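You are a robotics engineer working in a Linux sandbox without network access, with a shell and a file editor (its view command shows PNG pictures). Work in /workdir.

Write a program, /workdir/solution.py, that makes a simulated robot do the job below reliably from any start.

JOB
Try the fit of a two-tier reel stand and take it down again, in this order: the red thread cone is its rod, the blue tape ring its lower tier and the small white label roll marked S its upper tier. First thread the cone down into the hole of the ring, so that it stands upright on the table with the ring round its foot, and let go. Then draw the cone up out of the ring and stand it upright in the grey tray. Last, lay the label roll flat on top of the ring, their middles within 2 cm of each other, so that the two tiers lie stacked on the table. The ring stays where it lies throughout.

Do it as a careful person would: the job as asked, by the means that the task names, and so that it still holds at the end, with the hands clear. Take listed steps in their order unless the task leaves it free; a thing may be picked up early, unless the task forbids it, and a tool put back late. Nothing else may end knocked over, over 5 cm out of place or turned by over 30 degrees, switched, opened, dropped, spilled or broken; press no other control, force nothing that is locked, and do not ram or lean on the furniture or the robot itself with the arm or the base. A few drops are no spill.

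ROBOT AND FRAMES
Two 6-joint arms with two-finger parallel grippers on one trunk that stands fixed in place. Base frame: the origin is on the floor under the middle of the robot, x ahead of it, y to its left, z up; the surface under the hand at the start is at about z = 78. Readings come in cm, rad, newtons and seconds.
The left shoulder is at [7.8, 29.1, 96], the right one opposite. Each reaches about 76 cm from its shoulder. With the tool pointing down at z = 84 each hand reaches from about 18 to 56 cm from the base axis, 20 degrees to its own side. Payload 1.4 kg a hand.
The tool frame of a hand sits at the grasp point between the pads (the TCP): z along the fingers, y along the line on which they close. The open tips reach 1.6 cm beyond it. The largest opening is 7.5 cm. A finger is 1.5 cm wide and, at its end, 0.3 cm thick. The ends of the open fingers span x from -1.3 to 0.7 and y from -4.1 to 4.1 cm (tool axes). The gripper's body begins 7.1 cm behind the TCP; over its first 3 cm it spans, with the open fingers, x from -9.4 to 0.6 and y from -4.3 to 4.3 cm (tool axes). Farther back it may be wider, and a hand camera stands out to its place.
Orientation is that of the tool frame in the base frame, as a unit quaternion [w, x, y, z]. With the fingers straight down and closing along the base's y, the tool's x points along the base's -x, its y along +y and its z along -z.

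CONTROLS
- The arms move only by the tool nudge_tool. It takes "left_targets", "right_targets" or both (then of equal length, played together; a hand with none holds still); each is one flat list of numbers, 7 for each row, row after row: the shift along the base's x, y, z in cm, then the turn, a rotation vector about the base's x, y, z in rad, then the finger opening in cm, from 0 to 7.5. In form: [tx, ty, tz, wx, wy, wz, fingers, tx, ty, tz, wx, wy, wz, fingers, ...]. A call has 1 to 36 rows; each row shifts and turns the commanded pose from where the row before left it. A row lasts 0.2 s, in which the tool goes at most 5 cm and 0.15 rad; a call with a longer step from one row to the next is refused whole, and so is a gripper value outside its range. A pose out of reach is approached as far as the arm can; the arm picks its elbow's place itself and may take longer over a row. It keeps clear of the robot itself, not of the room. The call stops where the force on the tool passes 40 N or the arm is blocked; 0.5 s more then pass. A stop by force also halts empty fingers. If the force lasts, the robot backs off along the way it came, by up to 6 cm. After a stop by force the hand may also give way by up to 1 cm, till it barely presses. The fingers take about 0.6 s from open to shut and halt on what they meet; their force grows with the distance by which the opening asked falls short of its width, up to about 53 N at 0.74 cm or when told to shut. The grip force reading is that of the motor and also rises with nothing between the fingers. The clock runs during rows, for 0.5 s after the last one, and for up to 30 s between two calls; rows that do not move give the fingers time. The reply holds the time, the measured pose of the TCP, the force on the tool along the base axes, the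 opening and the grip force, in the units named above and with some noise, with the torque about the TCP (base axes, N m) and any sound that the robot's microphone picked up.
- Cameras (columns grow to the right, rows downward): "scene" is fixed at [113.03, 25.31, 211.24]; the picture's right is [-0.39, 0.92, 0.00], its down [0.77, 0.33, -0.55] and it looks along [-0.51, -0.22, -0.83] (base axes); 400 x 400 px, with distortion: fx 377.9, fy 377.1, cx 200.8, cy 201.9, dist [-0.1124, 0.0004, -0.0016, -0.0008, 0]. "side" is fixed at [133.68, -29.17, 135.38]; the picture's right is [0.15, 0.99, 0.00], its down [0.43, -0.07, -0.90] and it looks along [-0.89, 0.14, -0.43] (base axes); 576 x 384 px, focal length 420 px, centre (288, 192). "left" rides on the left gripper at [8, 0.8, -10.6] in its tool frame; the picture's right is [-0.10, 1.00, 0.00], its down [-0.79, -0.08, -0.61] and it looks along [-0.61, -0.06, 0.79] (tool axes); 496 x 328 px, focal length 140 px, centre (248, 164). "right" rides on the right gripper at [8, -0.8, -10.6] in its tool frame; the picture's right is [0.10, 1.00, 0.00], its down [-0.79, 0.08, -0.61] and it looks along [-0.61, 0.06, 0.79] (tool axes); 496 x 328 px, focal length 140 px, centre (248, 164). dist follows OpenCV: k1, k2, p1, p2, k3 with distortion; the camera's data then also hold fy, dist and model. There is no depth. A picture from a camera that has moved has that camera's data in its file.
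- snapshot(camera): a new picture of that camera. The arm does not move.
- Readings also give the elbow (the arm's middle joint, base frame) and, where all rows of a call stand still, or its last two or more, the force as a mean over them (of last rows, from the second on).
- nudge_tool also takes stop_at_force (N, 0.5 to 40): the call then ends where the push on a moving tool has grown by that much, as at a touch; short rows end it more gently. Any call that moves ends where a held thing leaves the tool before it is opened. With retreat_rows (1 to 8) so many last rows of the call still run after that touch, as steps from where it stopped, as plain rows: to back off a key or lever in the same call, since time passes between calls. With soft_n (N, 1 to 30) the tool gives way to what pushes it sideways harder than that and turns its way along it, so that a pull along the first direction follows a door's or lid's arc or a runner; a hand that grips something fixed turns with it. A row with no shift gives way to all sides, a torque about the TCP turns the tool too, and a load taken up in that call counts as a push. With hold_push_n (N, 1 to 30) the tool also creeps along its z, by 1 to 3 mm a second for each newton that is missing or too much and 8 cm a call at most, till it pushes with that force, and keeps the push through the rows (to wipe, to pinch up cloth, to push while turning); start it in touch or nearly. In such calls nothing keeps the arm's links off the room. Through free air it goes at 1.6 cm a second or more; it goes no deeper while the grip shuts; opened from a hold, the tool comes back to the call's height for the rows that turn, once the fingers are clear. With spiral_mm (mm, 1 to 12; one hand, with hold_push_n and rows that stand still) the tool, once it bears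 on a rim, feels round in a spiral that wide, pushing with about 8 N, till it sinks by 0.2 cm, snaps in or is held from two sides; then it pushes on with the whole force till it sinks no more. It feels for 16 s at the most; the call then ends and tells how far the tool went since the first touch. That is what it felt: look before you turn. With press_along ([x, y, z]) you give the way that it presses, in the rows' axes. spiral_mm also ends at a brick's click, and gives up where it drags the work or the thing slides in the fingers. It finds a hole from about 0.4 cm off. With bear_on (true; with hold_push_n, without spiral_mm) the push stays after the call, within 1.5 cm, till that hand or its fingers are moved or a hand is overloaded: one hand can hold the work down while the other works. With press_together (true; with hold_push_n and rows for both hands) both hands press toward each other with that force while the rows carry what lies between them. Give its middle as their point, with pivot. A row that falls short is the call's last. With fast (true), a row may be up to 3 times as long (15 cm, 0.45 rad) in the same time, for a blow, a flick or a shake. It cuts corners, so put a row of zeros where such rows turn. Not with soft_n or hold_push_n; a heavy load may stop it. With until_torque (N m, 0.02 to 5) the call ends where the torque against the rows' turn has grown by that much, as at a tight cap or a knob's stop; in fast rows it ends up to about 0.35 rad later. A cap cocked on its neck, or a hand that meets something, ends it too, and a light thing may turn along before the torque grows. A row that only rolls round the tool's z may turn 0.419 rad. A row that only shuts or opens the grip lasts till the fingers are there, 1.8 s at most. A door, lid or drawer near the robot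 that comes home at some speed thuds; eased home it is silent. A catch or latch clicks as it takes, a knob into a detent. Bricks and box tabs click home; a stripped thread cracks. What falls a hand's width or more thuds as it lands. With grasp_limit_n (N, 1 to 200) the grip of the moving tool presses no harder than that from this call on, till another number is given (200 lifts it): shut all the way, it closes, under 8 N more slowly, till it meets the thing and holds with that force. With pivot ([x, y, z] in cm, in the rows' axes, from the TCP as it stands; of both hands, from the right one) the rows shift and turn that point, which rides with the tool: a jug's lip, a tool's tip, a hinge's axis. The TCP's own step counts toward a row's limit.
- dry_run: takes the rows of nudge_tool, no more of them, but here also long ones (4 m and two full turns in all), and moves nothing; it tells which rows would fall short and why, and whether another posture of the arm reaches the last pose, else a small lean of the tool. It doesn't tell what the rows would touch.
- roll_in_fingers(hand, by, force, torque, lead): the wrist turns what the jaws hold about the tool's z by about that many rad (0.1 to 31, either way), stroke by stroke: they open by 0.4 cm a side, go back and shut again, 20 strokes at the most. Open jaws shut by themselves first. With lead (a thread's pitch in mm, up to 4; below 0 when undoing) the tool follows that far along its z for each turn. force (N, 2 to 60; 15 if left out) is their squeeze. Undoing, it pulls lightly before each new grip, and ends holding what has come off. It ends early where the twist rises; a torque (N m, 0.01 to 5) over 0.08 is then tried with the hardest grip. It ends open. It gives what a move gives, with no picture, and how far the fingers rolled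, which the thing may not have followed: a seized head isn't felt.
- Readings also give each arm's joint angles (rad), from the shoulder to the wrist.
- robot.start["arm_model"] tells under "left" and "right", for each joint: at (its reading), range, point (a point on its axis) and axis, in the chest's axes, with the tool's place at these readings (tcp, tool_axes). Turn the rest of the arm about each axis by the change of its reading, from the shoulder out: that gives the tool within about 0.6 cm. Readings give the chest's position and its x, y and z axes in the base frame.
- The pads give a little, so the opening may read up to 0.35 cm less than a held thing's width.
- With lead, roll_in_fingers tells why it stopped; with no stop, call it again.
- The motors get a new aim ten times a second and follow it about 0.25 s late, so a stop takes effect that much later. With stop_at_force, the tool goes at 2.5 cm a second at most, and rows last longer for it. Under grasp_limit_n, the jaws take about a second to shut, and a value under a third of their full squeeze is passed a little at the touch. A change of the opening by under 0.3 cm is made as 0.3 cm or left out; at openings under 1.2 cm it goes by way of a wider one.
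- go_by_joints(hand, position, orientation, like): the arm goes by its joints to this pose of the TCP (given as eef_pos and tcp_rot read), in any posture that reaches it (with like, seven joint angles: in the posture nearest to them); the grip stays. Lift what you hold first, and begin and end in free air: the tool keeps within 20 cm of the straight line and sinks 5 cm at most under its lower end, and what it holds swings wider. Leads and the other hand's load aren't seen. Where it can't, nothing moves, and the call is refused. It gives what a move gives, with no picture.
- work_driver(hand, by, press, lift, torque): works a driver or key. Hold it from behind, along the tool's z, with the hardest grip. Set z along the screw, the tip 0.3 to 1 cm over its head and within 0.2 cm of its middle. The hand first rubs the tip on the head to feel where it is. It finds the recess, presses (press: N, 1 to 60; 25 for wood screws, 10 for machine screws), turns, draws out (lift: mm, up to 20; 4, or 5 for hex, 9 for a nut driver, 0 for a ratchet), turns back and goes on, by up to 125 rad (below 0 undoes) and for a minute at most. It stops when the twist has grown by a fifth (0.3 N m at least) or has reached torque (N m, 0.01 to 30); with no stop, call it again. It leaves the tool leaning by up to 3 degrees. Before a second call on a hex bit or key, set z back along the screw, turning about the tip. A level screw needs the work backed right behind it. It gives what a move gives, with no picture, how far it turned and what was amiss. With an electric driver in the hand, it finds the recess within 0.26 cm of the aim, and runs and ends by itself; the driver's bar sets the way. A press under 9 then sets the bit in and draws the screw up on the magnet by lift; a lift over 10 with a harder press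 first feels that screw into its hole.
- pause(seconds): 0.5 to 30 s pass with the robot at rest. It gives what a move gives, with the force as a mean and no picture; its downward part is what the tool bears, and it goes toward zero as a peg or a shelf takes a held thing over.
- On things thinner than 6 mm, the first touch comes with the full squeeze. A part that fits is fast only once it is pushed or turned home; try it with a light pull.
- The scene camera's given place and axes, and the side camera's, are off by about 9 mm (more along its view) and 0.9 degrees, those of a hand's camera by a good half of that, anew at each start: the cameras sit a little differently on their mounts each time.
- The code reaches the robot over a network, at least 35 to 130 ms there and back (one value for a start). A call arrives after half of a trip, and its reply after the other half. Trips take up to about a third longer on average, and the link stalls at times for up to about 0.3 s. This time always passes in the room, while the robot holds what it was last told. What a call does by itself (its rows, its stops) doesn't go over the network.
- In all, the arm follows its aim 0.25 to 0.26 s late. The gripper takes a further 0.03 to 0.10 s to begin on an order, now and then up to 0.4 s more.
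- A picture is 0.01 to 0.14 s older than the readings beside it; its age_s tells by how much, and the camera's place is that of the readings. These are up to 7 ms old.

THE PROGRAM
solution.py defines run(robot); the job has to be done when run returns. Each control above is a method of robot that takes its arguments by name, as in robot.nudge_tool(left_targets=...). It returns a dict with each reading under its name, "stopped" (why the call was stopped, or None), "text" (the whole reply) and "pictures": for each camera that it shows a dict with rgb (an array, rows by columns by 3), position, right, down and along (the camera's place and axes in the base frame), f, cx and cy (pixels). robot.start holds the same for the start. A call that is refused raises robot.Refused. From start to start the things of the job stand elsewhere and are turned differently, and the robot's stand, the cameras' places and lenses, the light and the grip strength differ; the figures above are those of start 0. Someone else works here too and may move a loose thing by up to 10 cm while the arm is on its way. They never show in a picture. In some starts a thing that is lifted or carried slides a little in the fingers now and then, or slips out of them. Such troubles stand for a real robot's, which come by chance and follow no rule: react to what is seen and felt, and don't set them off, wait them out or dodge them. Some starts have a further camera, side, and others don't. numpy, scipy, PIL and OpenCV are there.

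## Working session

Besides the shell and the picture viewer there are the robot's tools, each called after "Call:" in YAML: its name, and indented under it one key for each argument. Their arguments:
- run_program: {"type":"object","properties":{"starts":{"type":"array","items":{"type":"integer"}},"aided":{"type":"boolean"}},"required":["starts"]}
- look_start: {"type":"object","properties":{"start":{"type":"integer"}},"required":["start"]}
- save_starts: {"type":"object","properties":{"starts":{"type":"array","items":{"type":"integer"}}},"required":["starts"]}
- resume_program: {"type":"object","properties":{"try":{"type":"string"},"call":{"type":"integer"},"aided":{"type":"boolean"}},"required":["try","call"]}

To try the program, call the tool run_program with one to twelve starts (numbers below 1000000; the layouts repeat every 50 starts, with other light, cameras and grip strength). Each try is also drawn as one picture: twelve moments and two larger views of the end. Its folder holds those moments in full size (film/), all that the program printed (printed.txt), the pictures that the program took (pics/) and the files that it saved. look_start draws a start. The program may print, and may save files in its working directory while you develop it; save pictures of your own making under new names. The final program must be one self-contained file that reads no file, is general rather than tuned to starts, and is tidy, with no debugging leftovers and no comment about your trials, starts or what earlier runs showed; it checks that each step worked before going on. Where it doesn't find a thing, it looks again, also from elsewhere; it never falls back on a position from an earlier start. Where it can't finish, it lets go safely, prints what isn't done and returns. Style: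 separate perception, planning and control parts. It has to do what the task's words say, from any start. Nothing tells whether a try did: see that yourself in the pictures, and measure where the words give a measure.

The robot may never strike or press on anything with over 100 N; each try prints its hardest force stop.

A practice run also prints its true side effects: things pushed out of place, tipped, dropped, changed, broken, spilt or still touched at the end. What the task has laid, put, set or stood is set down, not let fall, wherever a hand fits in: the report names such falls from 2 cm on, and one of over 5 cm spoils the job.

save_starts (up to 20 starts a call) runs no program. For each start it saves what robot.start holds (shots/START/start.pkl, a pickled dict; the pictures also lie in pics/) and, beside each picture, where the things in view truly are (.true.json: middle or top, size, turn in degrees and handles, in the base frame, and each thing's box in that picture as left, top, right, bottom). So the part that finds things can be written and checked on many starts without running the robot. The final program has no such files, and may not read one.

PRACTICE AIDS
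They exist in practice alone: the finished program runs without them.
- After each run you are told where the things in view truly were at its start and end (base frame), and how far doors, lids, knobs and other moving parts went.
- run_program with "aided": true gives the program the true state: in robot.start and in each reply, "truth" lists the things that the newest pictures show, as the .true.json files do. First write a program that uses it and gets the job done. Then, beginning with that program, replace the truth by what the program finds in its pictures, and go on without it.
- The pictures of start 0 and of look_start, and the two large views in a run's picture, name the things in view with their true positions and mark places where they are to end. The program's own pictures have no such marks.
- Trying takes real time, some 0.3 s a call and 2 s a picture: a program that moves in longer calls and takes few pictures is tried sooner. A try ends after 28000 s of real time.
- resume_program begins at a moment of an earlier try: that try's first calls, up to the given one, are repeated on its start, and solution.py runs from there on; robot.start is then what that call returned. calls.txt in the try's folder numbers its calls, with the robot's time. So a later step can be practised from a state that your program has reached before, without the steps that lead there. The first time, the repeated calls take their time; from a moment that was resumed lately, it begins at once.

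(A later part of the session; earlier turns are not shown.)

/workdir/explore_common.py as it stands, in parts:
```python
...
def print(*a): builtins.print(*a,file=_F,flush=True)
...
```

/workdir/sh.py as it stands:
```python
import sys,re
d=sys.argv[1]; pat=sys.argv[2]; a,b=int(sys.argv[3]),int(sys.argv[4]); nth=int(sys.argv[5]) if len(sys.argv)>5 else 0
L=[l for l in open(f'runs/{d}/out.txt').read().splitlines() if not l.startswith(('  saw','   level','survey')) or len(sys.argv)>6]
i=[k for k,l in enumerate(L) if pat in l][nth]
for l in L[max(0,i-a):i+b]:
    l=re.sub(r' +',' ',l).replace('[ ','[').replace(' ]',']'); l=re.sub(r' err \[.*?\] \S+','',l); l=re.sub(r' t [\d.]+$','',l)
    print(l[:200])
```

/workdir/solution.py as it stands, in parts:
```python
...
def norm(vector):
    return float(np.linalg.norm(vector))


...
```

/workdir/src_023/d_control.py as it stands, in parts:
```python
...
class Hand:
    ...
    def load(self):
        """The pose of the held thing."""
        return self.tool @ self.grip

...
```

```bash
cd /workdir && cat ovc.py; python3 ovc.py 023_start161:196,206,210,214; ls runs/023_start161/ | head -20; ls runs/023_start161/film; python3 - <<'EOF'
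import pickle
st,log=pickle.load(open('/workdir/runs/023_start161/log.pkl','rb'))
for i in range(194,215):
    n,k,r=log[i]
    tr=[(t['centre'],t.get('tilt')) for t in r.get('truth',[]) if t['name']=='label roll']
    print(i+1,n,k.get('camera',''),r.get('time_s'),r.get('right_eef_pos'),r.get('right_wrist_force'),r.get('right_wrist_torque'),r.get('right_gripper_width'),tr, r.get('heard',''))
EOF
```

```text
import sys,cv2,numpy as np
ims=[]
x0,y0,x1,y1=150,0,650,420
for a in sys.argv[1:]:
    d,i=a.split(':'); 
    for j in i.split(','):
        im=cv2.imread(f'runs/{d}/ov{int(j):03d}.jpg')[y0:y1,x0:x1].copy(); cv2.putText(im,d[4:]+' '+j,(5,20),0,0.6,(0,255,255),2); ims.append(im)
cols=3
while len(ims)%cols: ims.append(ims[0]*0)
cv2.imwrite("v/c.png",np.vstack([np.hstack(ims[j:j+cols]) for j in range(0,len(ims),cols)]))
calls.txt
film
film.png
log.pkl
out.txt
ov005.jpg
ov007.jpg
ov010.jpg
ov012.jpg
ov014.jpg
ov016.jpg
ov018.jpg
ov020.jpg
ov022.jpg
ov024.jpg
ov026.jpg
ov033.jpg
ov035.jpg
ov037.jpg
ov039.jpg
00_0s.png
01_24s.png
02_41s.png
03_66s.png
04_85s.png
05_109s.png
06_125s.png
07_155s.png
08_183s.png
09_220s.png
10_251s.png
11_297s.png
195 nudge_tool  202.9 [50.84, -1.44, 86.38] [2.0, 0.2, 0.2] [0.02, 0.04, 0.04] 3.69 [([52.3, -3.5, 83.4], 0)] 
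196 snapshot right None None None None None [([52.3, -3.5, 83.4], 0)] 
197 nudge_tool  204.6 [50.91, -1.39, 86.35] [3.8, 1.7, 1.1] [-0.11, 0.15, -0.02] 5.19 [([52.8, -4.0, 83.4], 0)] 
198 nudge_tool  205.5 [50.94, -1.44, 86.35] [-7.9, -4.9, -2.9] [0.06, -0.03, 0.03] 5.19 [([52.8, -4.0, 83.4], 0)] 
199 nudge_tool  206.5 [50.64, -1.56, 86.45] [-2.2, -1.3, -3.6] [0.06, -0.04, 0.01] 5.19 [([52.5, -4.3, 83.5], 1)] 
200 nudge_tool  207.7 [50.83, -1.6, 87.13] [-10.0, -5.9, -5.1] [0.11, -0.08, -0.01] 5.19 [([52.6, -4.2, 84.2], 0)] 
201 nudge_tool  209.1 [50.92, -1.22, 88.21] [-1.5, -1.4, -3.0] [0.08, 0.05, 0.07] 5.19 [([52.8, -3.9, 85.2], 0)] 
202 nudge_tool  210.2 [50.82, -1.31, 88.54] [6.3, 4.4, -1.0] [0.06, 0.06, -0.04] 5.19 [([52.7, -3.9, 85.5], 1)] 
203 nudge_tool  211.0 [50.78, -1.37, 88.83] [-6.0, -4.0, -5.0] [0.08, 0.03, 0.04] 5.19 [([52.6, -3.9, 85.8], 1)] 
204 nudge_tool  212.9 [47.94, -3.19, 93.2] [7.7, 4.9, -1.3] [0.12, 0.05, 0.03] 5.19 [([49.8, -5.7, 90.2], 1)] 
205 nudge_tool  214.3 [42.87, -9.11, 96.74] [5.0, 4.1, 0.3] [0.03, 0.08, -0.07] 5.19 [([44.7, -11.4, 93.8], 6)] 
206 snapshot right None None None None None [([44.7, -11.4, 93.8], 6)] 
207 snapshot scene None None None None None [([44.7, -11.4, 93.8], 6)] 
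208 snapshot side None None None None None [([44.7, -11.4, 93.8], 6)] 
209 nudge_tool  219.4 [23.11, -35.67, 97.9] [3.4, 2.0, 0.7] [0.03, -0.06, -0.11] 5.19 [([22.5, -39.0, 95.0], 7)] 
210 snapshot right None None None None None [([22.4, -39.0, 95.0], 7)] 
211 snapshot scene None None None None None [([22.4, -39.0, 95.0], 7)] 
212 snapshot side None None None None None [([22.4, -39.0, 95.0], 7)] 
213 nudge_tool  222.8 [38.46, -30.11, 103.97] [-2.3, -0.9, -3.0] [0.02, 0.04, -0.08] 5.19 [([40.3, -33.3, 80.9], 0)] thud
214 snapshot right None None None None None [([40.3, -33.3, 80.9], 0)] 
215 nudge_tool  225.5 [43.05, -9.64, 97.95] [-8.1, -3.5, -2.4] [0.0, 0.04, -0.05] 5.19 [([40.3, -33.3, 80.9], 0)] 
```

View /workdir/v/c.png

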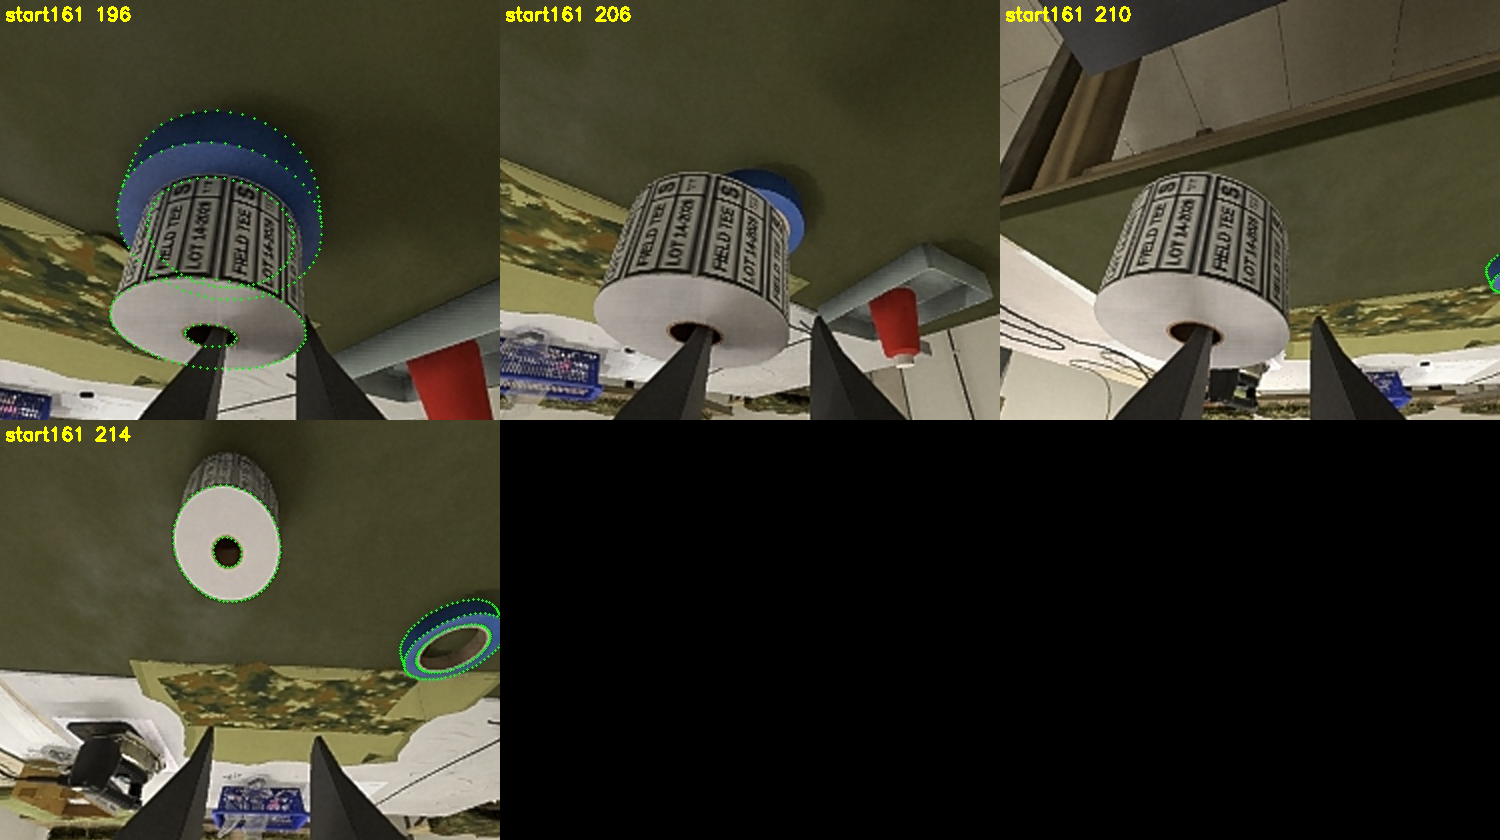

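```bash
cd /workdir && cat > t14.py <<'EOF'
import sys,glob,pickle,numpy as np,re
from scipy.spatial.transform import Rotation as R
def roll(r):
    for t in r.get('truth',[]):
        if t['name']=='label roll': return np.array(t['centre']),t.get('tilt')
    return None,None
for a in sys.argv[1:]:
  for d in sorted(glob.glob(f'runs/{a}_*'),key=lambda x:int(x.split('start')[1])):
    try: st,log=pickle.load(open(d+'/log.pkl','rb'))
    except Exception: continue
    prev=None; last=None
    for i,(n,k,r) in enumerate(log):
        if r.get('heard'): print('     ',d[5:],i+1,'heard',r['heard'])
        if n!='nudge_tool' or 'right_targets' not in k: continue
        op=k['right_targets'][-1]
        if prev is not None and prev[0]==0 and op>0 and prev[1]['right_gripper_width']>2.5:
            p0,_=roll(prev[1]); p1,_=roll(r)
            if p0 is None or p1 is None: print(d,'no truth'); prev=(op,r); continue
            w,x,y,z=r['right_tcp_rot']; A=R.from_quat([x,y,z,w]).as_matrix()
            tilt=np.degrees(np.arccos(-A[2,2]))
            zs=[]
            for n2,k2,r2 in log[i+1:i+9]:
                p,_=roll(r2)
                if p is not None and n2=='nudge_tool': zs.append(p[2]-p1[2])
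            print(d[5:].ljust(14),i+1,'tilt %2.0f w %.2f F %.0f'%(tilt,prev[1]['right_gripper_width'],prev[1]['right_grasp_force']),'follow y %.2f x %.2f'%((p1-p0)@A[:,1],(p1-p0)@A[:,0]),'z %.1f'%p1[2],'rise',np.round(max(zs,default=0),1), 'tcp-roll %.2f'%(r['right_eef_pos'][2]-p1[2]))
        prev=(op,r)
EOF
python3 t14.py 012 019 020 023
```

```text
012_start1     188 tilt 44 w 3.89 F 44 follow y -0.01 x -0.16 z 83.4 rise 0.0 tcp-roll 4.68
012_start2     174 tilt 31 w 3.76 F 37 follow y -0.01 x 0.05 z 83.4 rise 0.0 tcp-roll 3.72
012_start5     201 tilt 59 w 3.35 F 47 follow y 0.01 x 0.09 z 83.4 rise 0.0 tcp-roll 5.39
012_start9     190 tilt 25 w 3.88 F 40 follow y 0.00 x 0.00 z 83.4 rise 0.0 tcp-roll 3.04
012_start11    187 tilt 24 w 3.55 F 43 follow y -0.72 x -0.05 z 83.4 rise 0.0 tcp-roll 3.02
012_start12    179 tilt 26 w 3.88 F 40 follow y -0.56 x -0.03 z 83.4 rise 0.0 tcp-roll 3.36
012_start13    195 tilt 34 w 3.72 F 43 follow y -0.27 x -0.06 z 83.4 rise 0.0 tcp-roll 3.85
012_start14    232 tilt 26 w 3.74 F 40 follow y -0.67 x 0.07 z 83.4 rise 0.0 tcp-roll 3.38
012_start15    172 tilt 28 w 3.80 F 38 follow y 0.00 x 0.05 z 83.4 rise 0.0 tcp-roll 2.76
012_start22    186 tilt 35 w 3.78 F 41 follow y 0.00 x 0.00 z 83.4 rise 0.0 tcp-roll 3.41
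019_start4     185 tilt 26 w 3.88 F 42 follow y -0.01 x 0.09 z 83.4 rise 0.0 tcp-roll 3.10
019_start16    186 tilt 20 w 3.59 F 40 follow y 0.00 x 0.03 z 83.4 rise 0.0 tcp-roll 3.36
019_start17    189 tilt 32 w 3.74 F 44 follow y 0.00 x 0.00 z 83.4 rise 0.0 tcp-roll 4.57
019_start18    176 tilt 32 w 3.78 F 36 follow y -0.00 x 0.12 z 83.4 rise 0.0 tcp-roll 3.67
019_start19    190 tilt 24 w 3.87 F 39 follow y -0.14 x 0.02 z 83.4 rise 0.0 tcp-roll 3.01
019_start21    171 tilt 24 w 3.67 F 41 follow y -0.64 x 0.01 z 83.4 rise 0.0 tcp-roll 3.37
019_start23    183 tilt 27 w 3.67 F 37 follow y -0.78 x 0.06 z 83.5 rise -0.1 tcp-roll 3.76
019_start24    171 tilt 28 w 3.88 F 39 follow y -0.06 x -0.07 z 83.4 rise 0.0 tcp-roll 3.52
019_start25    216 tilt 33 w 3.71 F 40 follow y -0.05 x -0.02 z 83.4 rise 0.0 tcp-roll 3.24
019_start26    193 tilt 23 w 3.74 F 42 follow y -0.09 x 0.08 z 83.4 rise 0.0 tcp-roll 2.83
020_start27    176 tilt 25 w 3.85 F 42 follow y -0.05 x -0.04 z 83.4 rise 0.0 tcp-roll 3.14
020_start28    214 tilt 24 w 3.51 F 38 follow y 0.00 x 0.00 z 83.4 rise 0.0 tcp-roll 3.93
020_start29    183 tilt 29 w 3.90 F 41 follow y -0.70 x -0.11 z 83.4 rise 0.0 tcp-roll 3.67
020_start50    181 tilt 28 w 3.83 F 42 follow y -0.63 x -0.01 z 83.4 rise 0.0 tcp-roll 3.85
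020_start53    198 tilt 28 w 3.86 F 40 follow y -0.06 x 0.02 z 83.4 rise 0.0 tcp-roll 3.85
020_start56    178 tilt 28 w 3.90 F 38 follow y -0.22 x -0.01 z 83.4 rise 0.0 tcp-roll 3.15
020_start57    181 tilt 41 w 3.71 F 43 follow y -0.25 x -0.26 z 83.4 rise 0.0 tcp-roll 4.16
020_start58    331 tilt 36 w 3.92 F 0 follow y 0.00 x 0.00 z 80.9 rise 0.0 tcp-roll 6.90
020_start58    381 tilt 28 w 3.89 F 42 follow y -0.63 x 0.08 z 83.4 rise 0.0 tcp-roll 3.55
020_start60    173 tilt 27 w 3.63 F 41 follow y -0.64 x -0.05 z 83.5 rise 0.4 tcp-roll 2.81
020_start70    182 tilt 21 w 3.85 F 39 follow y -0.00 x 0.04 z 83.4 rise 0.0 tcp-roll 2.53
020_start101   183 tilt 44 w 3.94 F 44 follow y -0.01 x -0.16 z 83.4 rise 0.0 tcp-roll 4.58
020_start105   148 tilt 58 w 3.34 F 50 follow y 0.10 x -0.01 z 80.9 rise 0.0 tcp-roll 4.54
020_start105   207 tilt 47 w 3.58 F 50 follow y -0.52 x 0.06 z 83.4 rise 0.0 tcp-roll 5.30
023_start53    251 tilt 28 w 3.60 F 44 follow y 0.00 x 0.00 z 83.4 rise 0.0 tcp-roll 4.31
023_start58    184 tilt 25 w 3.60 F 43 follow y 0.00 x 0.00 z 83.4 rise 0.0 tcp-roll 3.94
023_start150   189 tilt 27 w 3.84 F 42 follow y -0.63 x -0.02 z 83.4 rise 0.0 tcp-roll 3.80
023_start156   180 tilt 26 w 3.71 F 45 follow y 0.00 x 0.00 z 83.4 rise 0.0 tcp-roll 3.56
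023_start161   197 tilt 24 w 3.69 F 42 follow y -0.68 x -0.17 z 83.4 rise 10.4 tcp-roll 2.95
      023_start161 213 heard thud
023_start161   272 tilt 24 w 3.73 F 43 follow y -0.23 x -0.16 z 83.4 rise 0.0 tcp-roll 2.91
023_start164   192 tilt 26 w 3.77 F 43 follow y -0.80 x 0.05 z 83.5 rise -0.1 tcp-roll 3.29
023_start167   176 tilt 34 w 3.70 F 42 follow y 0.00 x 0.00 z 83.4 rise 0.0 tcp-roll 4.82
023_start169   183 tilt 24 w 3.78 F 39 follow y 0.00 x 0.00 z 83.4 rise 0.0 tcp-roll 3.03
023_start172   188 tilt 30 w 3.80 F 41 follow y -0.10 x -0.10 z 83.4 rise 0.0 tcp-roll 3.53
023_start175   175 tilt 35 w 3.60 F 35 follow y -0.50 x 0.08 z 83.4 rise 0.0 tcp-roll 3.57
023_start177   193 tilt 25 w 3.85 F 43 follow y 0.00 x 0.04 z 83.4 rise 0.0 tcp-roll 3.18
023_start179   192 tilt 29 w 3.79 F 42 follow y 0.00 x 0.00 z 83.4 rise 0.0 tcp-roll 3.88
```

```bash
cd /workdir && python3 sh.py 023_start53 'SETBACK' 14 14 1
```

```text
guide to_go 3.88 aside 0.0 stall 0.0
 send [0. 0. 0.6] moved [-0.01 0.02 0.03] lead [-0.36 -0.09 0.06] F [-0.2, 0.3, 0.7] w 3.93 40.3
guide to_go 3.85 aside 0.03 stall 0.57
 send [0.01 -0.02 0.63] moved [-0.39 -0.05 0.11] lead [0.04 -0.06 0.57] F [0.0, 0.4, -2.8] w 3.93 40.2
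guide to_go 3.74 aside 0.41 stall 1.09
 send [0.4 0.03 0.74] moved [-0.22 -0.05 0.11] lead [0.67 0.02 1.2] F [3.5, 0.5, -4.2] w 3.93 40.4
guide to_go 3.63 aside 0.63 stall 1.72
 send [0.62 0.08 0.85] moved [0.11 0.07 0.25] lead [1.18 0.03 1.79] F [1.2, -0.2, -3.7] w 3.93 40.5
guide to_go 3.38 aside 0.51 stall 2.31
 send [0.51 0.01 1.1] moved [0.5 0.02 1.05] lead [1.2 0.01 1.8] F [-2.0, -1.0, -5.8] w 3.93 40.3
guide to_go 2.33 aside 0.02 stall 0.0
 send [0.01 -0.01 1.2] moved [0.14 0. 1.06] lead [1.07 0. 1.8] F [-5.0, -0.5, -4.5] w 3.93 40.4
guide to_go 1.27 aside 0.13 stall 0.0
 send [-0.13 -0.01 1.2] moved [0.59 0.13 2.4] lead [0. 0. 0.] F [-2.5, -0.3, -0.9] w 0.0 21.7 stopped in row 4 (right hand): the held thing left the tool; the commanded pose is now the measured one
!! SETBACK stopped in row 4 (right hand): the held thing left the tool; the commanded pose is now the measured one
 send [0. 0. 0.] moved [-0.01 0.02 0.01] lead [0.01 -0.02 -0.01] F [-0.9, 0.0, 0.0] w 0.0 20.9
guide to_go 1.5 aside 0.0 stall 0.0
 send [0. 0. 0.6] moved [-0.18 0. 0.18] lead [0.19 -0.02 0.41] F [-1.9, -1.5, -1.4] w 0.0 21.4
guide to_go 1.32 aside 0.18 stall 0.42
 send [0.18 0. 0.78] moved [0.07 -0.09 0.33] lead [0.3 0.07 0.86] F [-2.3, -0.6, -2.8] w 0.0 21.4
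guide to_go 0.99 aside 0.14 stall 0.87
 send [0.11 0.09 0.99] moved [0.13 0.15 0.97] lead [0.28 0.01 0.88] F [-4.5, -0.9, -3.8] w 0.0 21.2
guide to_go 0.02 aside 0.06 stall 0.0
LOOK 174 right tcp [50.09 -18.26 90.27] ring [45.54 -2.33 78.] T[45.6, -2.6] z78.0 t0
 send [-0.24 1.46 -2.57] moved [-0.12 1.25 -1.52] lead [0.16 0.22 -0.17] F [-3.7, -0.8, 0.5] w 0.0 20.6
LOOK 176 right tcp [49.97 -17.03 88.78] ring [45.38 -2.32 78.] T[45.6, -2.6] z78.0 t0
 send [-0.97 2.82 -1.09] moved [-0.85 2.83 -0.9] lead [0.04 0.21 -0.36] F [-2.7, 0.7, 1.0] w 0.0 21.1
LOOK 178 right tcp [49.13 -14.2 87.89] ring [45.37 -2.17 78.] T[45.6, -2.6] z78.0 t0
```

```bash
cd /workdir && sed -n 190,200p runs/023_start161/calls.txt | cut -c1-160; cat > src/q_stuck.py <<'EOF'
import numpy as np
from scipy.spatial.transform import Rotation as R
MODE = "@MODE@"
def run(robot):
    r = robot.start
    w,x,y,z = r["right_tcp_rot"]; A = R.from_quat([x,y,z,w]).as_matrix()
    def show(tag, r):
        T = {t["name"]: t for t in r["truth"]}
        w,x,y,z = r["right_tcp_rot"]; B = R.from_quat([x,y,z,w]).as_matrix()
        print(tag, r["right_eef_pos"], np.degrees(R.from_matrix(A.T@B).as_rotvec()).round(1), "roll", T["label roll"]["centre"], T["label roll"]["tilt"], "ring", T.get("masking tape",{}).get("centre"), r["right_wrist_force"][2], r.get("stopped") or "")
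    def send(tag, d, n, op=5.2, **k):
        r = robot.nudge_tool(right_targets=[float(v) for _ in range(n) for v in (*(np.array(d)/n), op)], **k); show(tag, r); return r
    show("start", r)
    finger = A @ [-0.3, -2.8, 0.6]
    if MODE.startswith("wig"):
        ax = {"x": A[:,0]*[1,1,0], "y": A[:,1], "z": np.array([0,0,1.])}[MODE[3]]; ax = ax/np.linalg.norm(ax)
        a = float(MODE[4:])
        for s in (1,-2,1):
            send("wig", [0,0,0,*(s*a*ax)], 3*abs(s), pivot=[float(v) for v in finger])
    if MODE == "wait":
        show("pause", robot.pause(seconds=15))
    for i in range(4): send("up", [0,0,0.9,0,0,0], 2)
EOF
sed 's/@MODE@/none/' src/q_stuck.py > solution.py
```

```text
190 199.6 s snapshot
191 200.7 s nudge_tool
192 200.8 s snapshot
193 201.9 s nudge_tool
194 202.0 s snapshot
195 202.9 s nudge_tool
196 203.1 s snapshot
197 204.6 s nudge_tool
198 205.5 s nudge_tool
199 206.5 s nudge_tool
200 207.7 s nudge_tool
```

Call:
resume_program:
  try: "023_start161"
  call: 197
  aided: true

```text
start 161: the program ran to its end; ended at 209 s after 4 calls; force stops 0; side effects: roll s is still touched; picture: runs/024_start161/film.png
truly, at the start (base frame, cm): thread cone middle [35.5, 4.6, 83.9], turned -171.0 degrees; olive table leaf top [41.5, -13.0, 78.0], turned -90.0 degrees; label tray top [52.4, 23.6, 78.4], turned -174.0 degrees; label roll middle [44.2, -22.9, 80.9], turned -6.0 degrees; masking tape middle [52.2, -3.6, 79.2], turned -90.0 degrees; sorting tray middle [52.4, 23.6, 80.0], turned -174.0 degrees
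truly, at the end (base frame, cm): thread cone middle [52.6, 23.5, 84.3], turned -137.0 degrees; olive table leaf top [41.5, -13.0, 78.0], turned -90.0 degrees; label tray top [52.4, 23.6, 78.4], turned -173.0 degrees; label roll middle [52.5, -4.2, 86.0], turned 8.0 degrees; masking tape middle [52.2, -3.6, 79.2], turned -90.0 degrees; sorting tray middle [52.4, 23.6, 80.0], turned -173.0 degrees; shirt back panel middle [69.0, -19.1, 78.3], its own corners [[59.4, 9.8, 78.3], [60.0, -47.4, 78.2], [63.8, -45.6, 78.4], [71.1, -3.0, 78.5]], 57% lying open; shirt back panel middle [77.6, -17.3, 78.0], its own corners [[57.9, 11.2, 78.0], [60.4, -47.3, 78.0], [95.4, -43.6, 78.0], [92.6, 11.3, 78.0]], 100% lying open; shirt back panel middle [77.3, -18.2, 78.2], its own corners [[58.4, 9.3, 78.2], [59.9, -46.1, 78.2], [94.6, -43.8, 78.2], [87.6, 1.3, 78.3]], 100% lying open; shirt back panel middle [77.9, -18.9, 78.1], its own corners [[59.2, 10.6, 78.1], [60.1, -49.2, 78.0], [95.5, -46.1, 78.0], [93.1, 9.2, 78.1]], 100% lying open; looped cloth scrap middle [71.0, 23.7, 78.5]; bundle ticket middle [71.6, 27.0, 78.0], its own corners [[68.0, 28.5, 78.0], [69.1, 24.0, 78.0], [75.1, 25.4, 78.0], [74.1, 29.9, 78.0]], 100% lying open
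start [50.93, -1.38, 86.36] [0. 0. 0.] roll [52.8, -4.0, 83.4] 0 ring [52.2, -3.6, 79.2] 0.6 
up [50.69, -1.53, 86.42] [ 0.   0.8 -0.1] roll [52.5, -4.2, 83.4] 1 ring [52.2, -3.6, 79.2] -2.5 
up [50.57, -1.65, 86.92] [ 0.1  1.4 -0.1] roll [52.4, -4.3, 84.0] 1 ring [52.2, -3.6, 79.2] -4.4 
up [50.67, -1.67, 87.91] [0.1 1.4 0. ] roll [52.4, -4.3, 84.9] 1 ring [52.2, -3.6, 79.2] -4.2 
up [50.74, -1.57, 88.94] [ 0.1  1.1 -0.1] roll [52.5, -4.2, 86.0] 1 ring [52.2, -3.6, 79.2] -3.0
```

```bash
cd /workdir && sed 's/@MODE@/wigy0.09/' src/q_stuck.py > solution.py
```

```text
(no output)
```

Call:
resume_program:
  try: "023_start161"
  call: 197
  aided: true

```text
start 161: the program ran to its end; ended at 214 s after 7 calls; force stops 0; side effects: none; picture: runs/025_start161/film.png
truly, at the start (base frame, cm): thread cone middle [35.5, 4.6, 83.9], turned -171.0 degrees; olive table leaf top [41.5, -13.0, 78.0], turned -90.0 degrees; label tray top [52.4, 23.6, 78.4], turned -174.0 degrees; label roll middle [44.2, -22.9, 80.9], turned -6.0 degrees; masking tape middle [52.2, -3.6, 79.2], turned -90.0 degrees; sorting tray middle [52.4, 23.6, 80.0], turned -174.0 degrees
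truly, at the end (base frame, cm): thread cone middle [52.6, 23.5, 84.3], turned -137.0 degrees; olive table leaf top [41.5, -13.0, 78.0], turned -90.0 degrees; label tray top [52.4, 23.6, 78.4], turned -173.0 degrees; label roll middle [52.9, -3.9, 83.4], turned 7.0 degrees; masking tape middle [52.2, -3.6, 79.2], turned -90.0 degrees; sorting tray middle [52.4, 23.6, 80.0], turned -173.0 degrees; shirt back panel middle [69.0, -19.1, 78.3], its own corners [[59.4, 9.8, 78.3], [60.0, -47.4, 78.2], [63.8, -45.6, 78.4], [71.1, -3.0, 78.5]], 57% lying open; shirt back panel middle [77.6, -17.3, 78.0], its own corners [[57.9, 11.2, 78.0], [60.4, -47.3, 78.0], [95.4, -43.6, 78.0], [92.6, 11.3, 78.0]], 100% lying open; shirt back panel middle [77.3, -18.2, 78.2], its own corners [[58.4, 9.3, 78.2], [59.9, -46.1, 78.2], [94.6, -43.8, 78.2], [87.6, 1.3, 78.3]], 100% lying open; shirt back panel middle [77.9, -18.9, 78.1], its own corners [[59.2, 10.6, 78.1], [60.1, -49.2, 78.0], [95.5, -46.1, 78.0], [93.1, 9.2, 78.1]], 100% lying open; looped cloth scrap middle [71.0, 23.7, 78.5]; bundle ticket middle [71.6, 27.0, 78.0], its own corners [[68.0, 28.5, 78.0], [69.1, 24.0, 78.0], [75.1, 25.4, 78.0], [74.1, 29.9, 78.0]], 100% lying open
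start [50.93, -1.38, 86.36] [0. 0. 0.] roll [52.8, -4.0, 83.4] 0 ring [52.2, -3.6, 79.2] 0.6 
wig [51.08, -1.47, 86.58] [ 0.3  4.8 -0.1] roll [52.8, -4.0, 83.4] 0 ring [52.2, -3.6, 79.2] 0.5 
wig [51.23, -1.36, 86.16] [ 0.7 -5.4  0.1] roll [53.0, -3.9, 83.4] 0 ring [52.2, -3.6, 79.2] 0.5 
wig [51.35, -1.3, 87.28] [ 0.8 -1.5  0.1] roll [52.9, -3.9, 83.4] 0 ring [52.2, -3.6, 79.2] -0.9 
up [51.43, -1.29, 87.81] [ 0.8 -1.2 -0. ] roll [52.9, -3.9, 83.4] 0 ring [52.2, -3.6, 79.2] -2.0 
up [51.18, -1.48, 88.15] [ 0.8 -0.5  0. ] roll [52.9, -3.9, 83.4] 0 ring [52.2, -3.6, 79.2] -2.6 
up [51.34, -1.34, 89.38] [ 0.7 -0.9  0. ] roll [52.9, -3.9, 83.4] 0 ring [52.2, -3.6, 79.2] -1.8 
up [51.33, -1.35, 90.26] [ 0.7 -0.9  0. ] roll [52.9, -3.9, 83.4] 0 ring [52.2, -3.6, 79.2] -1.5
```

```bash
cd /workdir && python3 sh.py 023_start177 'SETBACK' 19 12 0 | grep -v '^guide'; echo ------; python3 sh.py 023_start179 'SETBACK' 19 12 0 | grep -v '^guide'
```

```text
 send [0.6 -0.6 -1.28] moved [0.42 -0.4 -1.3] lead [0.24 -1.13 0.4] F [-4.0, 5.9, -1.3] w 7.5 0.1
LOOK 78 left tcp [39.12 -12.03 85.41] cone [39.24 -12. 78.] T[39.5, -11.5] z78.0 t0 | ring [39.31 -12.29 78.] T[39.4, -11.5] z78.0 t0
 send [0.24 -0.13 -0.01] moved [0.29 -0.24 -0.05] lead [0.2 -1.01 0.43] F [-5.1, 6.7, -0.7] w 7.5 0.0
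LOOK 80 left tcp [39.42 -12.31 85.39] cone [39.28 -11.95 78.] T[39.5, -11.5] z78.0 t0 | ring [39.36 -12.25 78.] T[39.4, -11.5] z78.0 t0
 send [0. 0. 0.] moved [0.03 0.07 -0.03] lead [0.17 -1.08 0.46] F [-4.3, 4.8, 0.9] w 5.55 25.6
LOOK 82 left tcp [39.46 -12.27 85.38] cone* [39.31 -11.98 77.98] ax[-0.1 -0.] T[39.5, -11.5] z78.0 t0 | ring [39.36 -12.25 78.] T[39.4, -11.5] z78.0 t0
 send [0. 0. 0.6] moved [-0.14 0.16 0.03] lead [0.31 -1.24 1.04] F [-0.2, -0.5, -1.7] w 5.55 25.4
 send [0.14 -0.16 0.63] moved [0.08 -0.08 0.38] lead [0.38 -1.32 1.28] F [-6.6, 6.9, -2.8] w 5.55 25.1
 send [0.06 -0.08 1.01] moved [-0.15 0.02 0.03] lead [0.59 -1.41 1.8] F [7.6, -10.2, -1.5] w 5.55 25.2
 send [0.21 -0.1 1.04] moved [0.17 0.05 0.56] lead [0.64 -1.56 1.8] F [-0.6, 0.2, -3.2] w 5.55 25.3
 send [0. 0. -1.17] moved [0.13 -0.14 -0.5] lead [0.51 -1.42 1.13] F [4.2, -4.7, -0.9] w 5.55 25.3
touch at 4.42
!! SETBACK the hand does not rise
 send [0. 0. 0.] moved [-0.01 0. 0.] lead [0.52 -1.42 1.13] F [4.2, -4.1, -1.8] w 5.55 26.1
 send [0. 0. 0.6] moved [-0.07 0.13 0.01] lead [0.59 -1.55 1.72] F [0.4, -1.3, -3.2] w 5.55 25.4
 send [0.07 -0.13 0.61] moved [0.14 -0.2 0.9] lead [0.52 -1.48 1.43] F [-0.1, 1.0, -2.8] w 5.55 25.7
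 send [-0.07 0.07 0.59] moved [-0.12 0.09 0.27] lead [0.57 -1.5 1.75] F [0.0, 0.4, -4.8] w 5.55 25.3
 send [0.05 -0.02 0.32] moved [0.05 0.02 0.3] lead [0.57 -1.54 1.77] F [-5.2, 5.7, -4.1] w 5.55 25.6
LOOK 93 left tcp [39.53 -12.29 87.3] cone* [39.48 -12.18 79.85] ax[-0.4 0.5] T[39.5, -11.5] z79.9 t0 | ring [39.41 -12.28 78.] T[39.4, -11.5] z78.0 t0
------
 send [1.38 -0.53 -1.76] moved [1.16 -0.54 -1.85] lead [0.44 -0.06 -0.56] F [-6.6, 2.5, -0.7] w 7.5 0.0
LOOK 22 left tcp [56.68 16.85 86.38] cone [57.72 16.55 78.] T[57.8, 16.8] z78.0 t0 | ring [50.79 -1.77 78.] T[49.7, -1.0] z78.0 t0
 send [1.23 -0.35 -0.98] moved [1.46 -0.42 -0.91] lead [0.21 0.01 -0.63] F [-8.4, 1.5, -0.9] w 7.5 0.0
LOOK 24 left tcp [58.16 16.47 85.44] cone [57.67 16.46 78.] T[57.8, 16.8] z78.0 t0 | ring [50.74 -1.86 78.] T[49.7, -1.0] z78.0 t0
 send [0. 0. 0.] moved [-0. -0.13 0.07] lead [0.21 0.14 -0.69] F [-1.6, 0.2, 0.7] w 5.45 26.9
LOOK 26 left tcp [58.2 16.38 85.47] cone* [57.74 16.51 78.01] ax[-0.8 0.1] T[57.8, 16.8] z78.0 t0 | ring [50.75 -1.83 78.] T[49.7, -1.0] z78.0 t0
 send [0. 0. 0.6] moved [-0.14 -0.01 0.07] lead [0.35 0.15 -0.16] F [-7.8, 2.1, -1.9] w 5.45 27.5
 send [0.14 0.01 0.67] moved [-0.14 0.02 0.49] lead [0.63 0.14 0.02] F [-13.7, 4.0, -2.7] w 5.45 27.2
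 send [0.28 -0.01 1.16] moved [0.04 -0.02 0.47] lead [0.87 0.15 0.7] F [5.7, -0.9, -1.5] w 5.45 26.8
 send [0.24 0.01 1.2] moved [0.14 0.11 0.51] lead [0.97 0.05 1.39] F [-1.8, 0.2, -3.3] w 5.45 26.7
 send [0. 0. -1.1] moved [0.18 0.03 -0.59] lead [0.79 0.02 0.88] F [14.9, -4.1, -0.3] w 5.45 27.3
touch at 2.3
!! SETBACK the hand does not rise
 send [0. 0. 0.] moved [-0.05 -0.1 -0.09] lead [0.84 0.12 0.97] F [6.0, -1.8, -0.9] w 5.45 27.1
 send [0. 0. 0.6] moved [-0.15 -0.06 0.04] lead [0.99 0.18 1.53] F [3.5, -0.9, -3.6] w 5.45 26.5
 send [0.15 0.06 0.64] moved [0.37 0.13 1.07] lead [0.77 0.11 1.1] F [1.4, -1.1, -2.9] w 5.45 26.9
 send [-0.22 -0.07 0.39] moved [-0.13 -0.1 0.04] lead [0.68 0.14 1.45] F [2.0, -0.8, -2.8] w 5.45 27.3
 send [-0.09 0.03 0.35] moved [-0.05 0. 0.54] lead [0.64 0.17 1.26] F [4.5, -1.7, -1.1] w 5.45 27.1
LOOK 37 left tcp [58.27 16.41 87.93] cone* [57.84 16.54 80.48] ax[-1.2 0.1] T[57.9, 16.8] z80.4 t0 | ring [50.75 -1.84 78.] T[49.7, -1.0] z78.0 t0
```

```bash
cd /workdir && python3 sh.py 023_start172 'placed' 40 12 0 | grep -v '^guide'
```

```text
 send [0. 0. 0.] moved [0.16 -0.16 0.05] lead [-0.06 0.36 -0.54] F [-3.4, 1.8, -0.2] w 5.43 29.3
LOOK 28 left tcp [42.32 1.24 85.42] cone* [42.05 1.46 78.11] ax[-0.5 0.3] T[41.5, 1.1] z78.0 t0 | ring [57.21 -1.05 78.] T[56.7, -1.3] z78.0 t0
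 send [0. 0. 0.6] moved [-0.08 0.04 0.1] lead [0.02 0.32 -0.04] F [-2.8, 1.3, -2.4] w 5.43 29.6
 send [0.08 -0.04 0.7] moved [-0.11 0.09 0.03] lead [0.22 0.19 0.63] F [-1.6, 0.6, -3.5] w 5.43 28.9
 send [0.19 -0.13 0.73] moved [0.05 0.04 0.45] lead [0.36 0.02 0.91] F [1.1, -2.6, -3.5] w 5.43 28.3
 send [0.14 -0.17 1.18] moved [0.13 -0.12 0.99] lead [0.38 -0.03 1.1] F [0.0, 0.7, -3.6] w 5.43 29.2
 send [0.01 -0.05 1.2] moved [0.06 -0.05 1.26] lead [0.33 -0.03 1.04] F [-1.7, 0.0, -4.6] w 5.43 28.9
 send [-0.05 0. 0.91] moved [-0.04 -0.07 0.94] lead [0.32 0.04 1.01] F [1.7, -1.5, -4.7] w 5.43 29.2
LOOK 35 left tcp [42.32 1.2 89.15] cone* [42.07 1.39 81.85] ax[-0.7 0.6] T[41.6, 1.0] z81.7 t0 | ring [57.27 -1.09 78.] T[56.7, -1.3] z78.0 t0
 send [1.53 -0.27 -0.] moved [1.52 -0.47 0.97] lead [0.33 0.24 0.04] F [-6.8, 4.2, -3.7] w 5.43 29.6
LOOK 37 left tcp [43.82 0.76 90.08] cone* [43.66 0.9 82.78] ax[-1.5 0.9] T[43.0, 0.5] z82.6 t1 | ring [57.19 -0.88 78.] T[56.7, -1.3] z78.0 t0
 send [3.1 -0.48 -0.94] moved [3.2 -0.5 -0.75] lead [0.23 0.27 -0.16] F [-4.9, 3.6, -1.2] w 5.43 28.8
LOOK 39 left tcp [47.03 0.29 89.31] cone* [46.74 0.53 82.02] ax[-0.5 0.2] T[46.2, 0.1] z81.8 t0 | ring [57.33 -0.94 78.] T[56.7, -1.3] z78.0 t0
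 send [5.96 -0.8 -0.17] moved [5.92 -0.92 -0.08] lead [0.26 0.39 -0.24] F [-6.5, 4.6, -2.0] w 5.43 29.0
LOOK 41 left tcp [52.93 -0.57 88.99] cone* [52.65 -0.38 81.7] ax[-0.7 0.3] T[52.3, -0.8] z81.7 t0 | ring [57.07 -0.94 78.] T[56.7, -1.3] z78.0 t0
 send [4.26 -0.45 0.16] moved [4.23 -0.55 0.06] lead [0.29 0.49 -0.14] F [-7.5, 4.5, -2.6] w 5.43 29.2
LOOK 43 left tcp [57.13 -1.1 88.89] cone* [57.04 -1.02 81.57] ax[-2.1 1.1] T[56.5, -1.4] z81.6 t1 | roll [46.4 -18.27 78.] T[46.0, -18.9] z78.0 t0 | ring [57.11 -0.9 78.] T[56.7, -1.3] z78.0 t0
LOOK 44 left tcp [57.13 -1.1 88.88] cone* [57.05 -1.03 81.56] ax[-2.1 1.1] T[56.5, -1.4] z81.6 t1 | roll [46.42 -18.27 78.] T[46.0, -18.9] z78.0 t0 | ring [57.11 -0.91 78.] T[56.7, -1.3] z78.0 t0
 send [0.29 0.02 -0.6] moved [0.53 0.13 -0.58] lead [0.05 0.38 -0.16] F [-8.6, 4.6, -3.0] w 5.43 29.4
LOOK 46 left tcp [57.64 -0.95 88.06] cone* [57.34 -0.8 80.75] ax[-0.4 0.3] T[57.0, -1.9] z80.6 t1 | roll [46.68 -17.98 78.] T[46.0, -18.9] z78.0 t0 | ring [57.2 -0.3 78.] T[56.7, -1.3] z78.0 t0
 send [-0.12 0.45 0.] moved [-0.3 0.32 -0.38] lead [0.23 0.51 0.22] F [2.1, -1.8, -2.0] w 5.43 29.1
LOOK 48 left tcp [57.33 -0.61 87.53] cone* [56.88 -0.37 80.21] ax[1. -0.5] T[56.6, -1.6] z80.1 t2 | roll [46.71 -17.77 78.] T[46.0, -18.9] z78.0 t0 | ring [57.24 -0.19 78.] T[56.7, -1.3] z78.0 t0
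 send [0.24 0.21 -1.34] moved [0.08 0.13 -2.15] lead [0.4 0.58 1.03] F [5.4, -3.0, -1.7] w 5.43 29.2
LOOK 50 left tcp [57.39 -0.43 85.42] cone* [56.94 -0.2 78.1] ax[1.1 -0.5] T[56.7, -0.8] z78.2 t2 | roll [46.39 -17.92 78.] T[46.0, -18.9] z78.0 t0 | ring [57.05 -0.63 78.] T[56.7, -1.2] z78.0 t0
 send [0. 0. 0.] moved [-0.24 -0.05 -0.22] lead [0.64 0.63 1.24] F [-0.9, 0.5, -0.5] w 7.49 0.2
 send [-2.34 1.45 4.18] moved [-1.62 1.01 5.34] lead [-0.08 1.08 0.08] F [6.3, -3.9, 0.1] w 7.49 0.1
 send [-3.44 2.04 4.] moved [-2.95 2.09 4.31] lead [-0.56 1.03 -0.23] F [9.5, -6.4, 2.4] w 7.49 0.1
 send [-4.4 1.37 3.38] moved [-4.59 1.86 2.93] lead [-0.38 0.54 0.22] F [-0.3, 0.0, -1.7] w 7.49 0.1
LOOK 55 left tcp [47.98 4.54 97.76] cone [57.64 -1.17 78.] T[56.3, -0.7] z78.0 t0 | ring [56.33 -0.51 78.] T[56.5, -1.0] z78.0 t0
placed? True [1.31 -0.65]
 send [-1.05 0.65 0.24] moved [-0.81 0.42 0.99] lead [-0.62 0.78 -0.53] F [6.9, -4.1, 3.2] w 7.49 0.1
LOOK 57 left tcp [47.12 4.99 98.72] cone [57.37 -0.95 78.] T[56.3, -0.7] z78.0 t0 | ring [56.28 -0.51 78.] T[56.5, -1.0] z78.0 t0
placed? True [1.09 -0.44]
 send [0.83 -0.27 -0.72] moved [0.46 -0.13 -0.2] lead [-0.26 0.64 -1.05] F [-8.0, 5.1, -4.9] w 7.49 0.0
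LOOK 59 left tcp [47.55 4.88 98.5] cone [57.39 -0.88 78.] T[56.3, -0.7] z78.0 t0
== put thread cone tray tilt 38.67
 send [0. 0. 0.] moved [0.04 -0.03 0.03] lead [-0.3 0.67 -1.09] F [-4.8, 2.3, -3.2] w 7.49 0.0
 send [4.82 -3.23 -5.68] moved [4.67 -3.24 -5.73] lead [-0.15 0.69 -1.04] F [-6.2, 3.9, -2.2] w 7.49 0.1
LOOK 62 left tcp [52.25 1.66 93.07] cone [56.16 -0.22 78.] T[56.3, -0.7] z78.0 t0 | ring [56.65 -0.77 78.] T[56.5, -1.0] z78.0 t0
 send [-0. 0.48 -2.9] moved [0.23 0.17 -3.56] lead [-0.39 0.99 -0.37] F [4.1, -2.5, 0.0] w 7.49 0.1
```

```bash
cd /workdir && python3 - <<'EOF'
import cv2,numpy as np
ims=[]
for j in (55,57,62):
    im=cv2.imread(f'runs/023_start172/ov{j:03d}.jpg')[100:400,250:550]
    ims.append(cv2.resize(im,None,fx=1.6,fy=1.6,interpolation=cv2.INTER_CUBIC))
cv2.imwrite('v/c.png',np.hstack(ims))
EOF
python3 sh.py 023_start172 'LOOK 55' 6 1 0 1; python3 sh.py 023_start172 'LOOK 57' 5 1 0 1;  python3 sh.py 023_start172 'LOOK 62' 5 1 0 1; grep -h mount runs/023_start172/out.txt
```

```text
 send [-3.44 2.04 4.] moved [-2.95 2.09 4.31] lead [-0.56 1.03 -0.23] F [9.5, -6.4, 2.4] w 7.49 0.1
 send [-4.4 1.37 3.38] moved [-4.59 1.86 2.93] lead [-0.38 0.54 0.22] F [-0.3, 0.0, -1.7] w 7.49 0.1
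 saw thread cone [57.64 -1.17 77.59] lean 7.2 sup 1.00 seen 0.53
 level [-0.41 -4.3 -5.79] sd [0.36 2.55 3.41] chi 3.83
 saw tape ring [56.39 -0.53 77.96] lean 0.4 sup 0.99 seen 0.65
 level [-0.04 -0.11 -0.41] sd [0.24 1.03 1.13] chi 0.14
LOOK 55 left tcp [47.98 4.54 97.76] cone [57.64 -1.17 78.] T[56.3, -0.7] z78.0 t0 | ring [56.33 -0.51 78.] T[56.5, -1.0] z78.0 t0
 send [-1.05 0.65 0.24] moved [-0.81 0.42 0.99] lead [-0.62 0.78 -0.53] F [6.9, -4.1, 3.2] w 7.49 0.1
 saw thread cone [57. -0.75 77.5] lean 3.8 sup 0.93 seen 0.57
 level [-0.5 -2.32 -3.03] sd [0.38 2.26 2.97] chi 2.06
 saw tape ring [56.45 -0.62 77.77] lean 0.7 sup 1.00 seen 0.62
 level [-0.23 -0.39 -0.54] sd [0.25 1.03 1.14] chi 0.65
LOOK 57 left tcp [47.12 4.99 98.72] cone [57.37 -0.95 78.] T[56.3, -0.7] z78.0 t0 | ring [56.28 -0.51 78.] T[56.5, -1.0] z78.0 t0
 send [4.82 -3.23 -5.68] moved [4.67 -3.24 -5.73] lead [-0.15 0.69 -1.04] F [-6.2, 3.9, -2.2] w 7.49 0.1
 saw thread cone [56.48 -0.52 77.51] lean 0.7 sup 0.95 seen 0.59
 level [-0.49 -0.65 -0.09] sd [0.26 1.64 1.97] chi 1.19
 saw tape ring [56.66 -0.78 78.06] lean 0.2 sup 0.99 seen 0.59
 level [0.06 -0.14 -0.1] sd [0.17 0.83 0.91] chi 0.07
LOOK 62 left tcp [52.25 1.66 93.07] cone [56.16 -0.22 78.] T[56.3, -0.7] z78.0 t0 | ring [56.65 -0.77 78.] T[56.5, -1.0] z78.0 t0
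mount [-0.39 -0.49  0.16] [ 0.17 -0.08 -0.15] 0.9
mount [-0.2   0.22  0.3 ] [ 0.2   0.06 -0.02] 0.97
```

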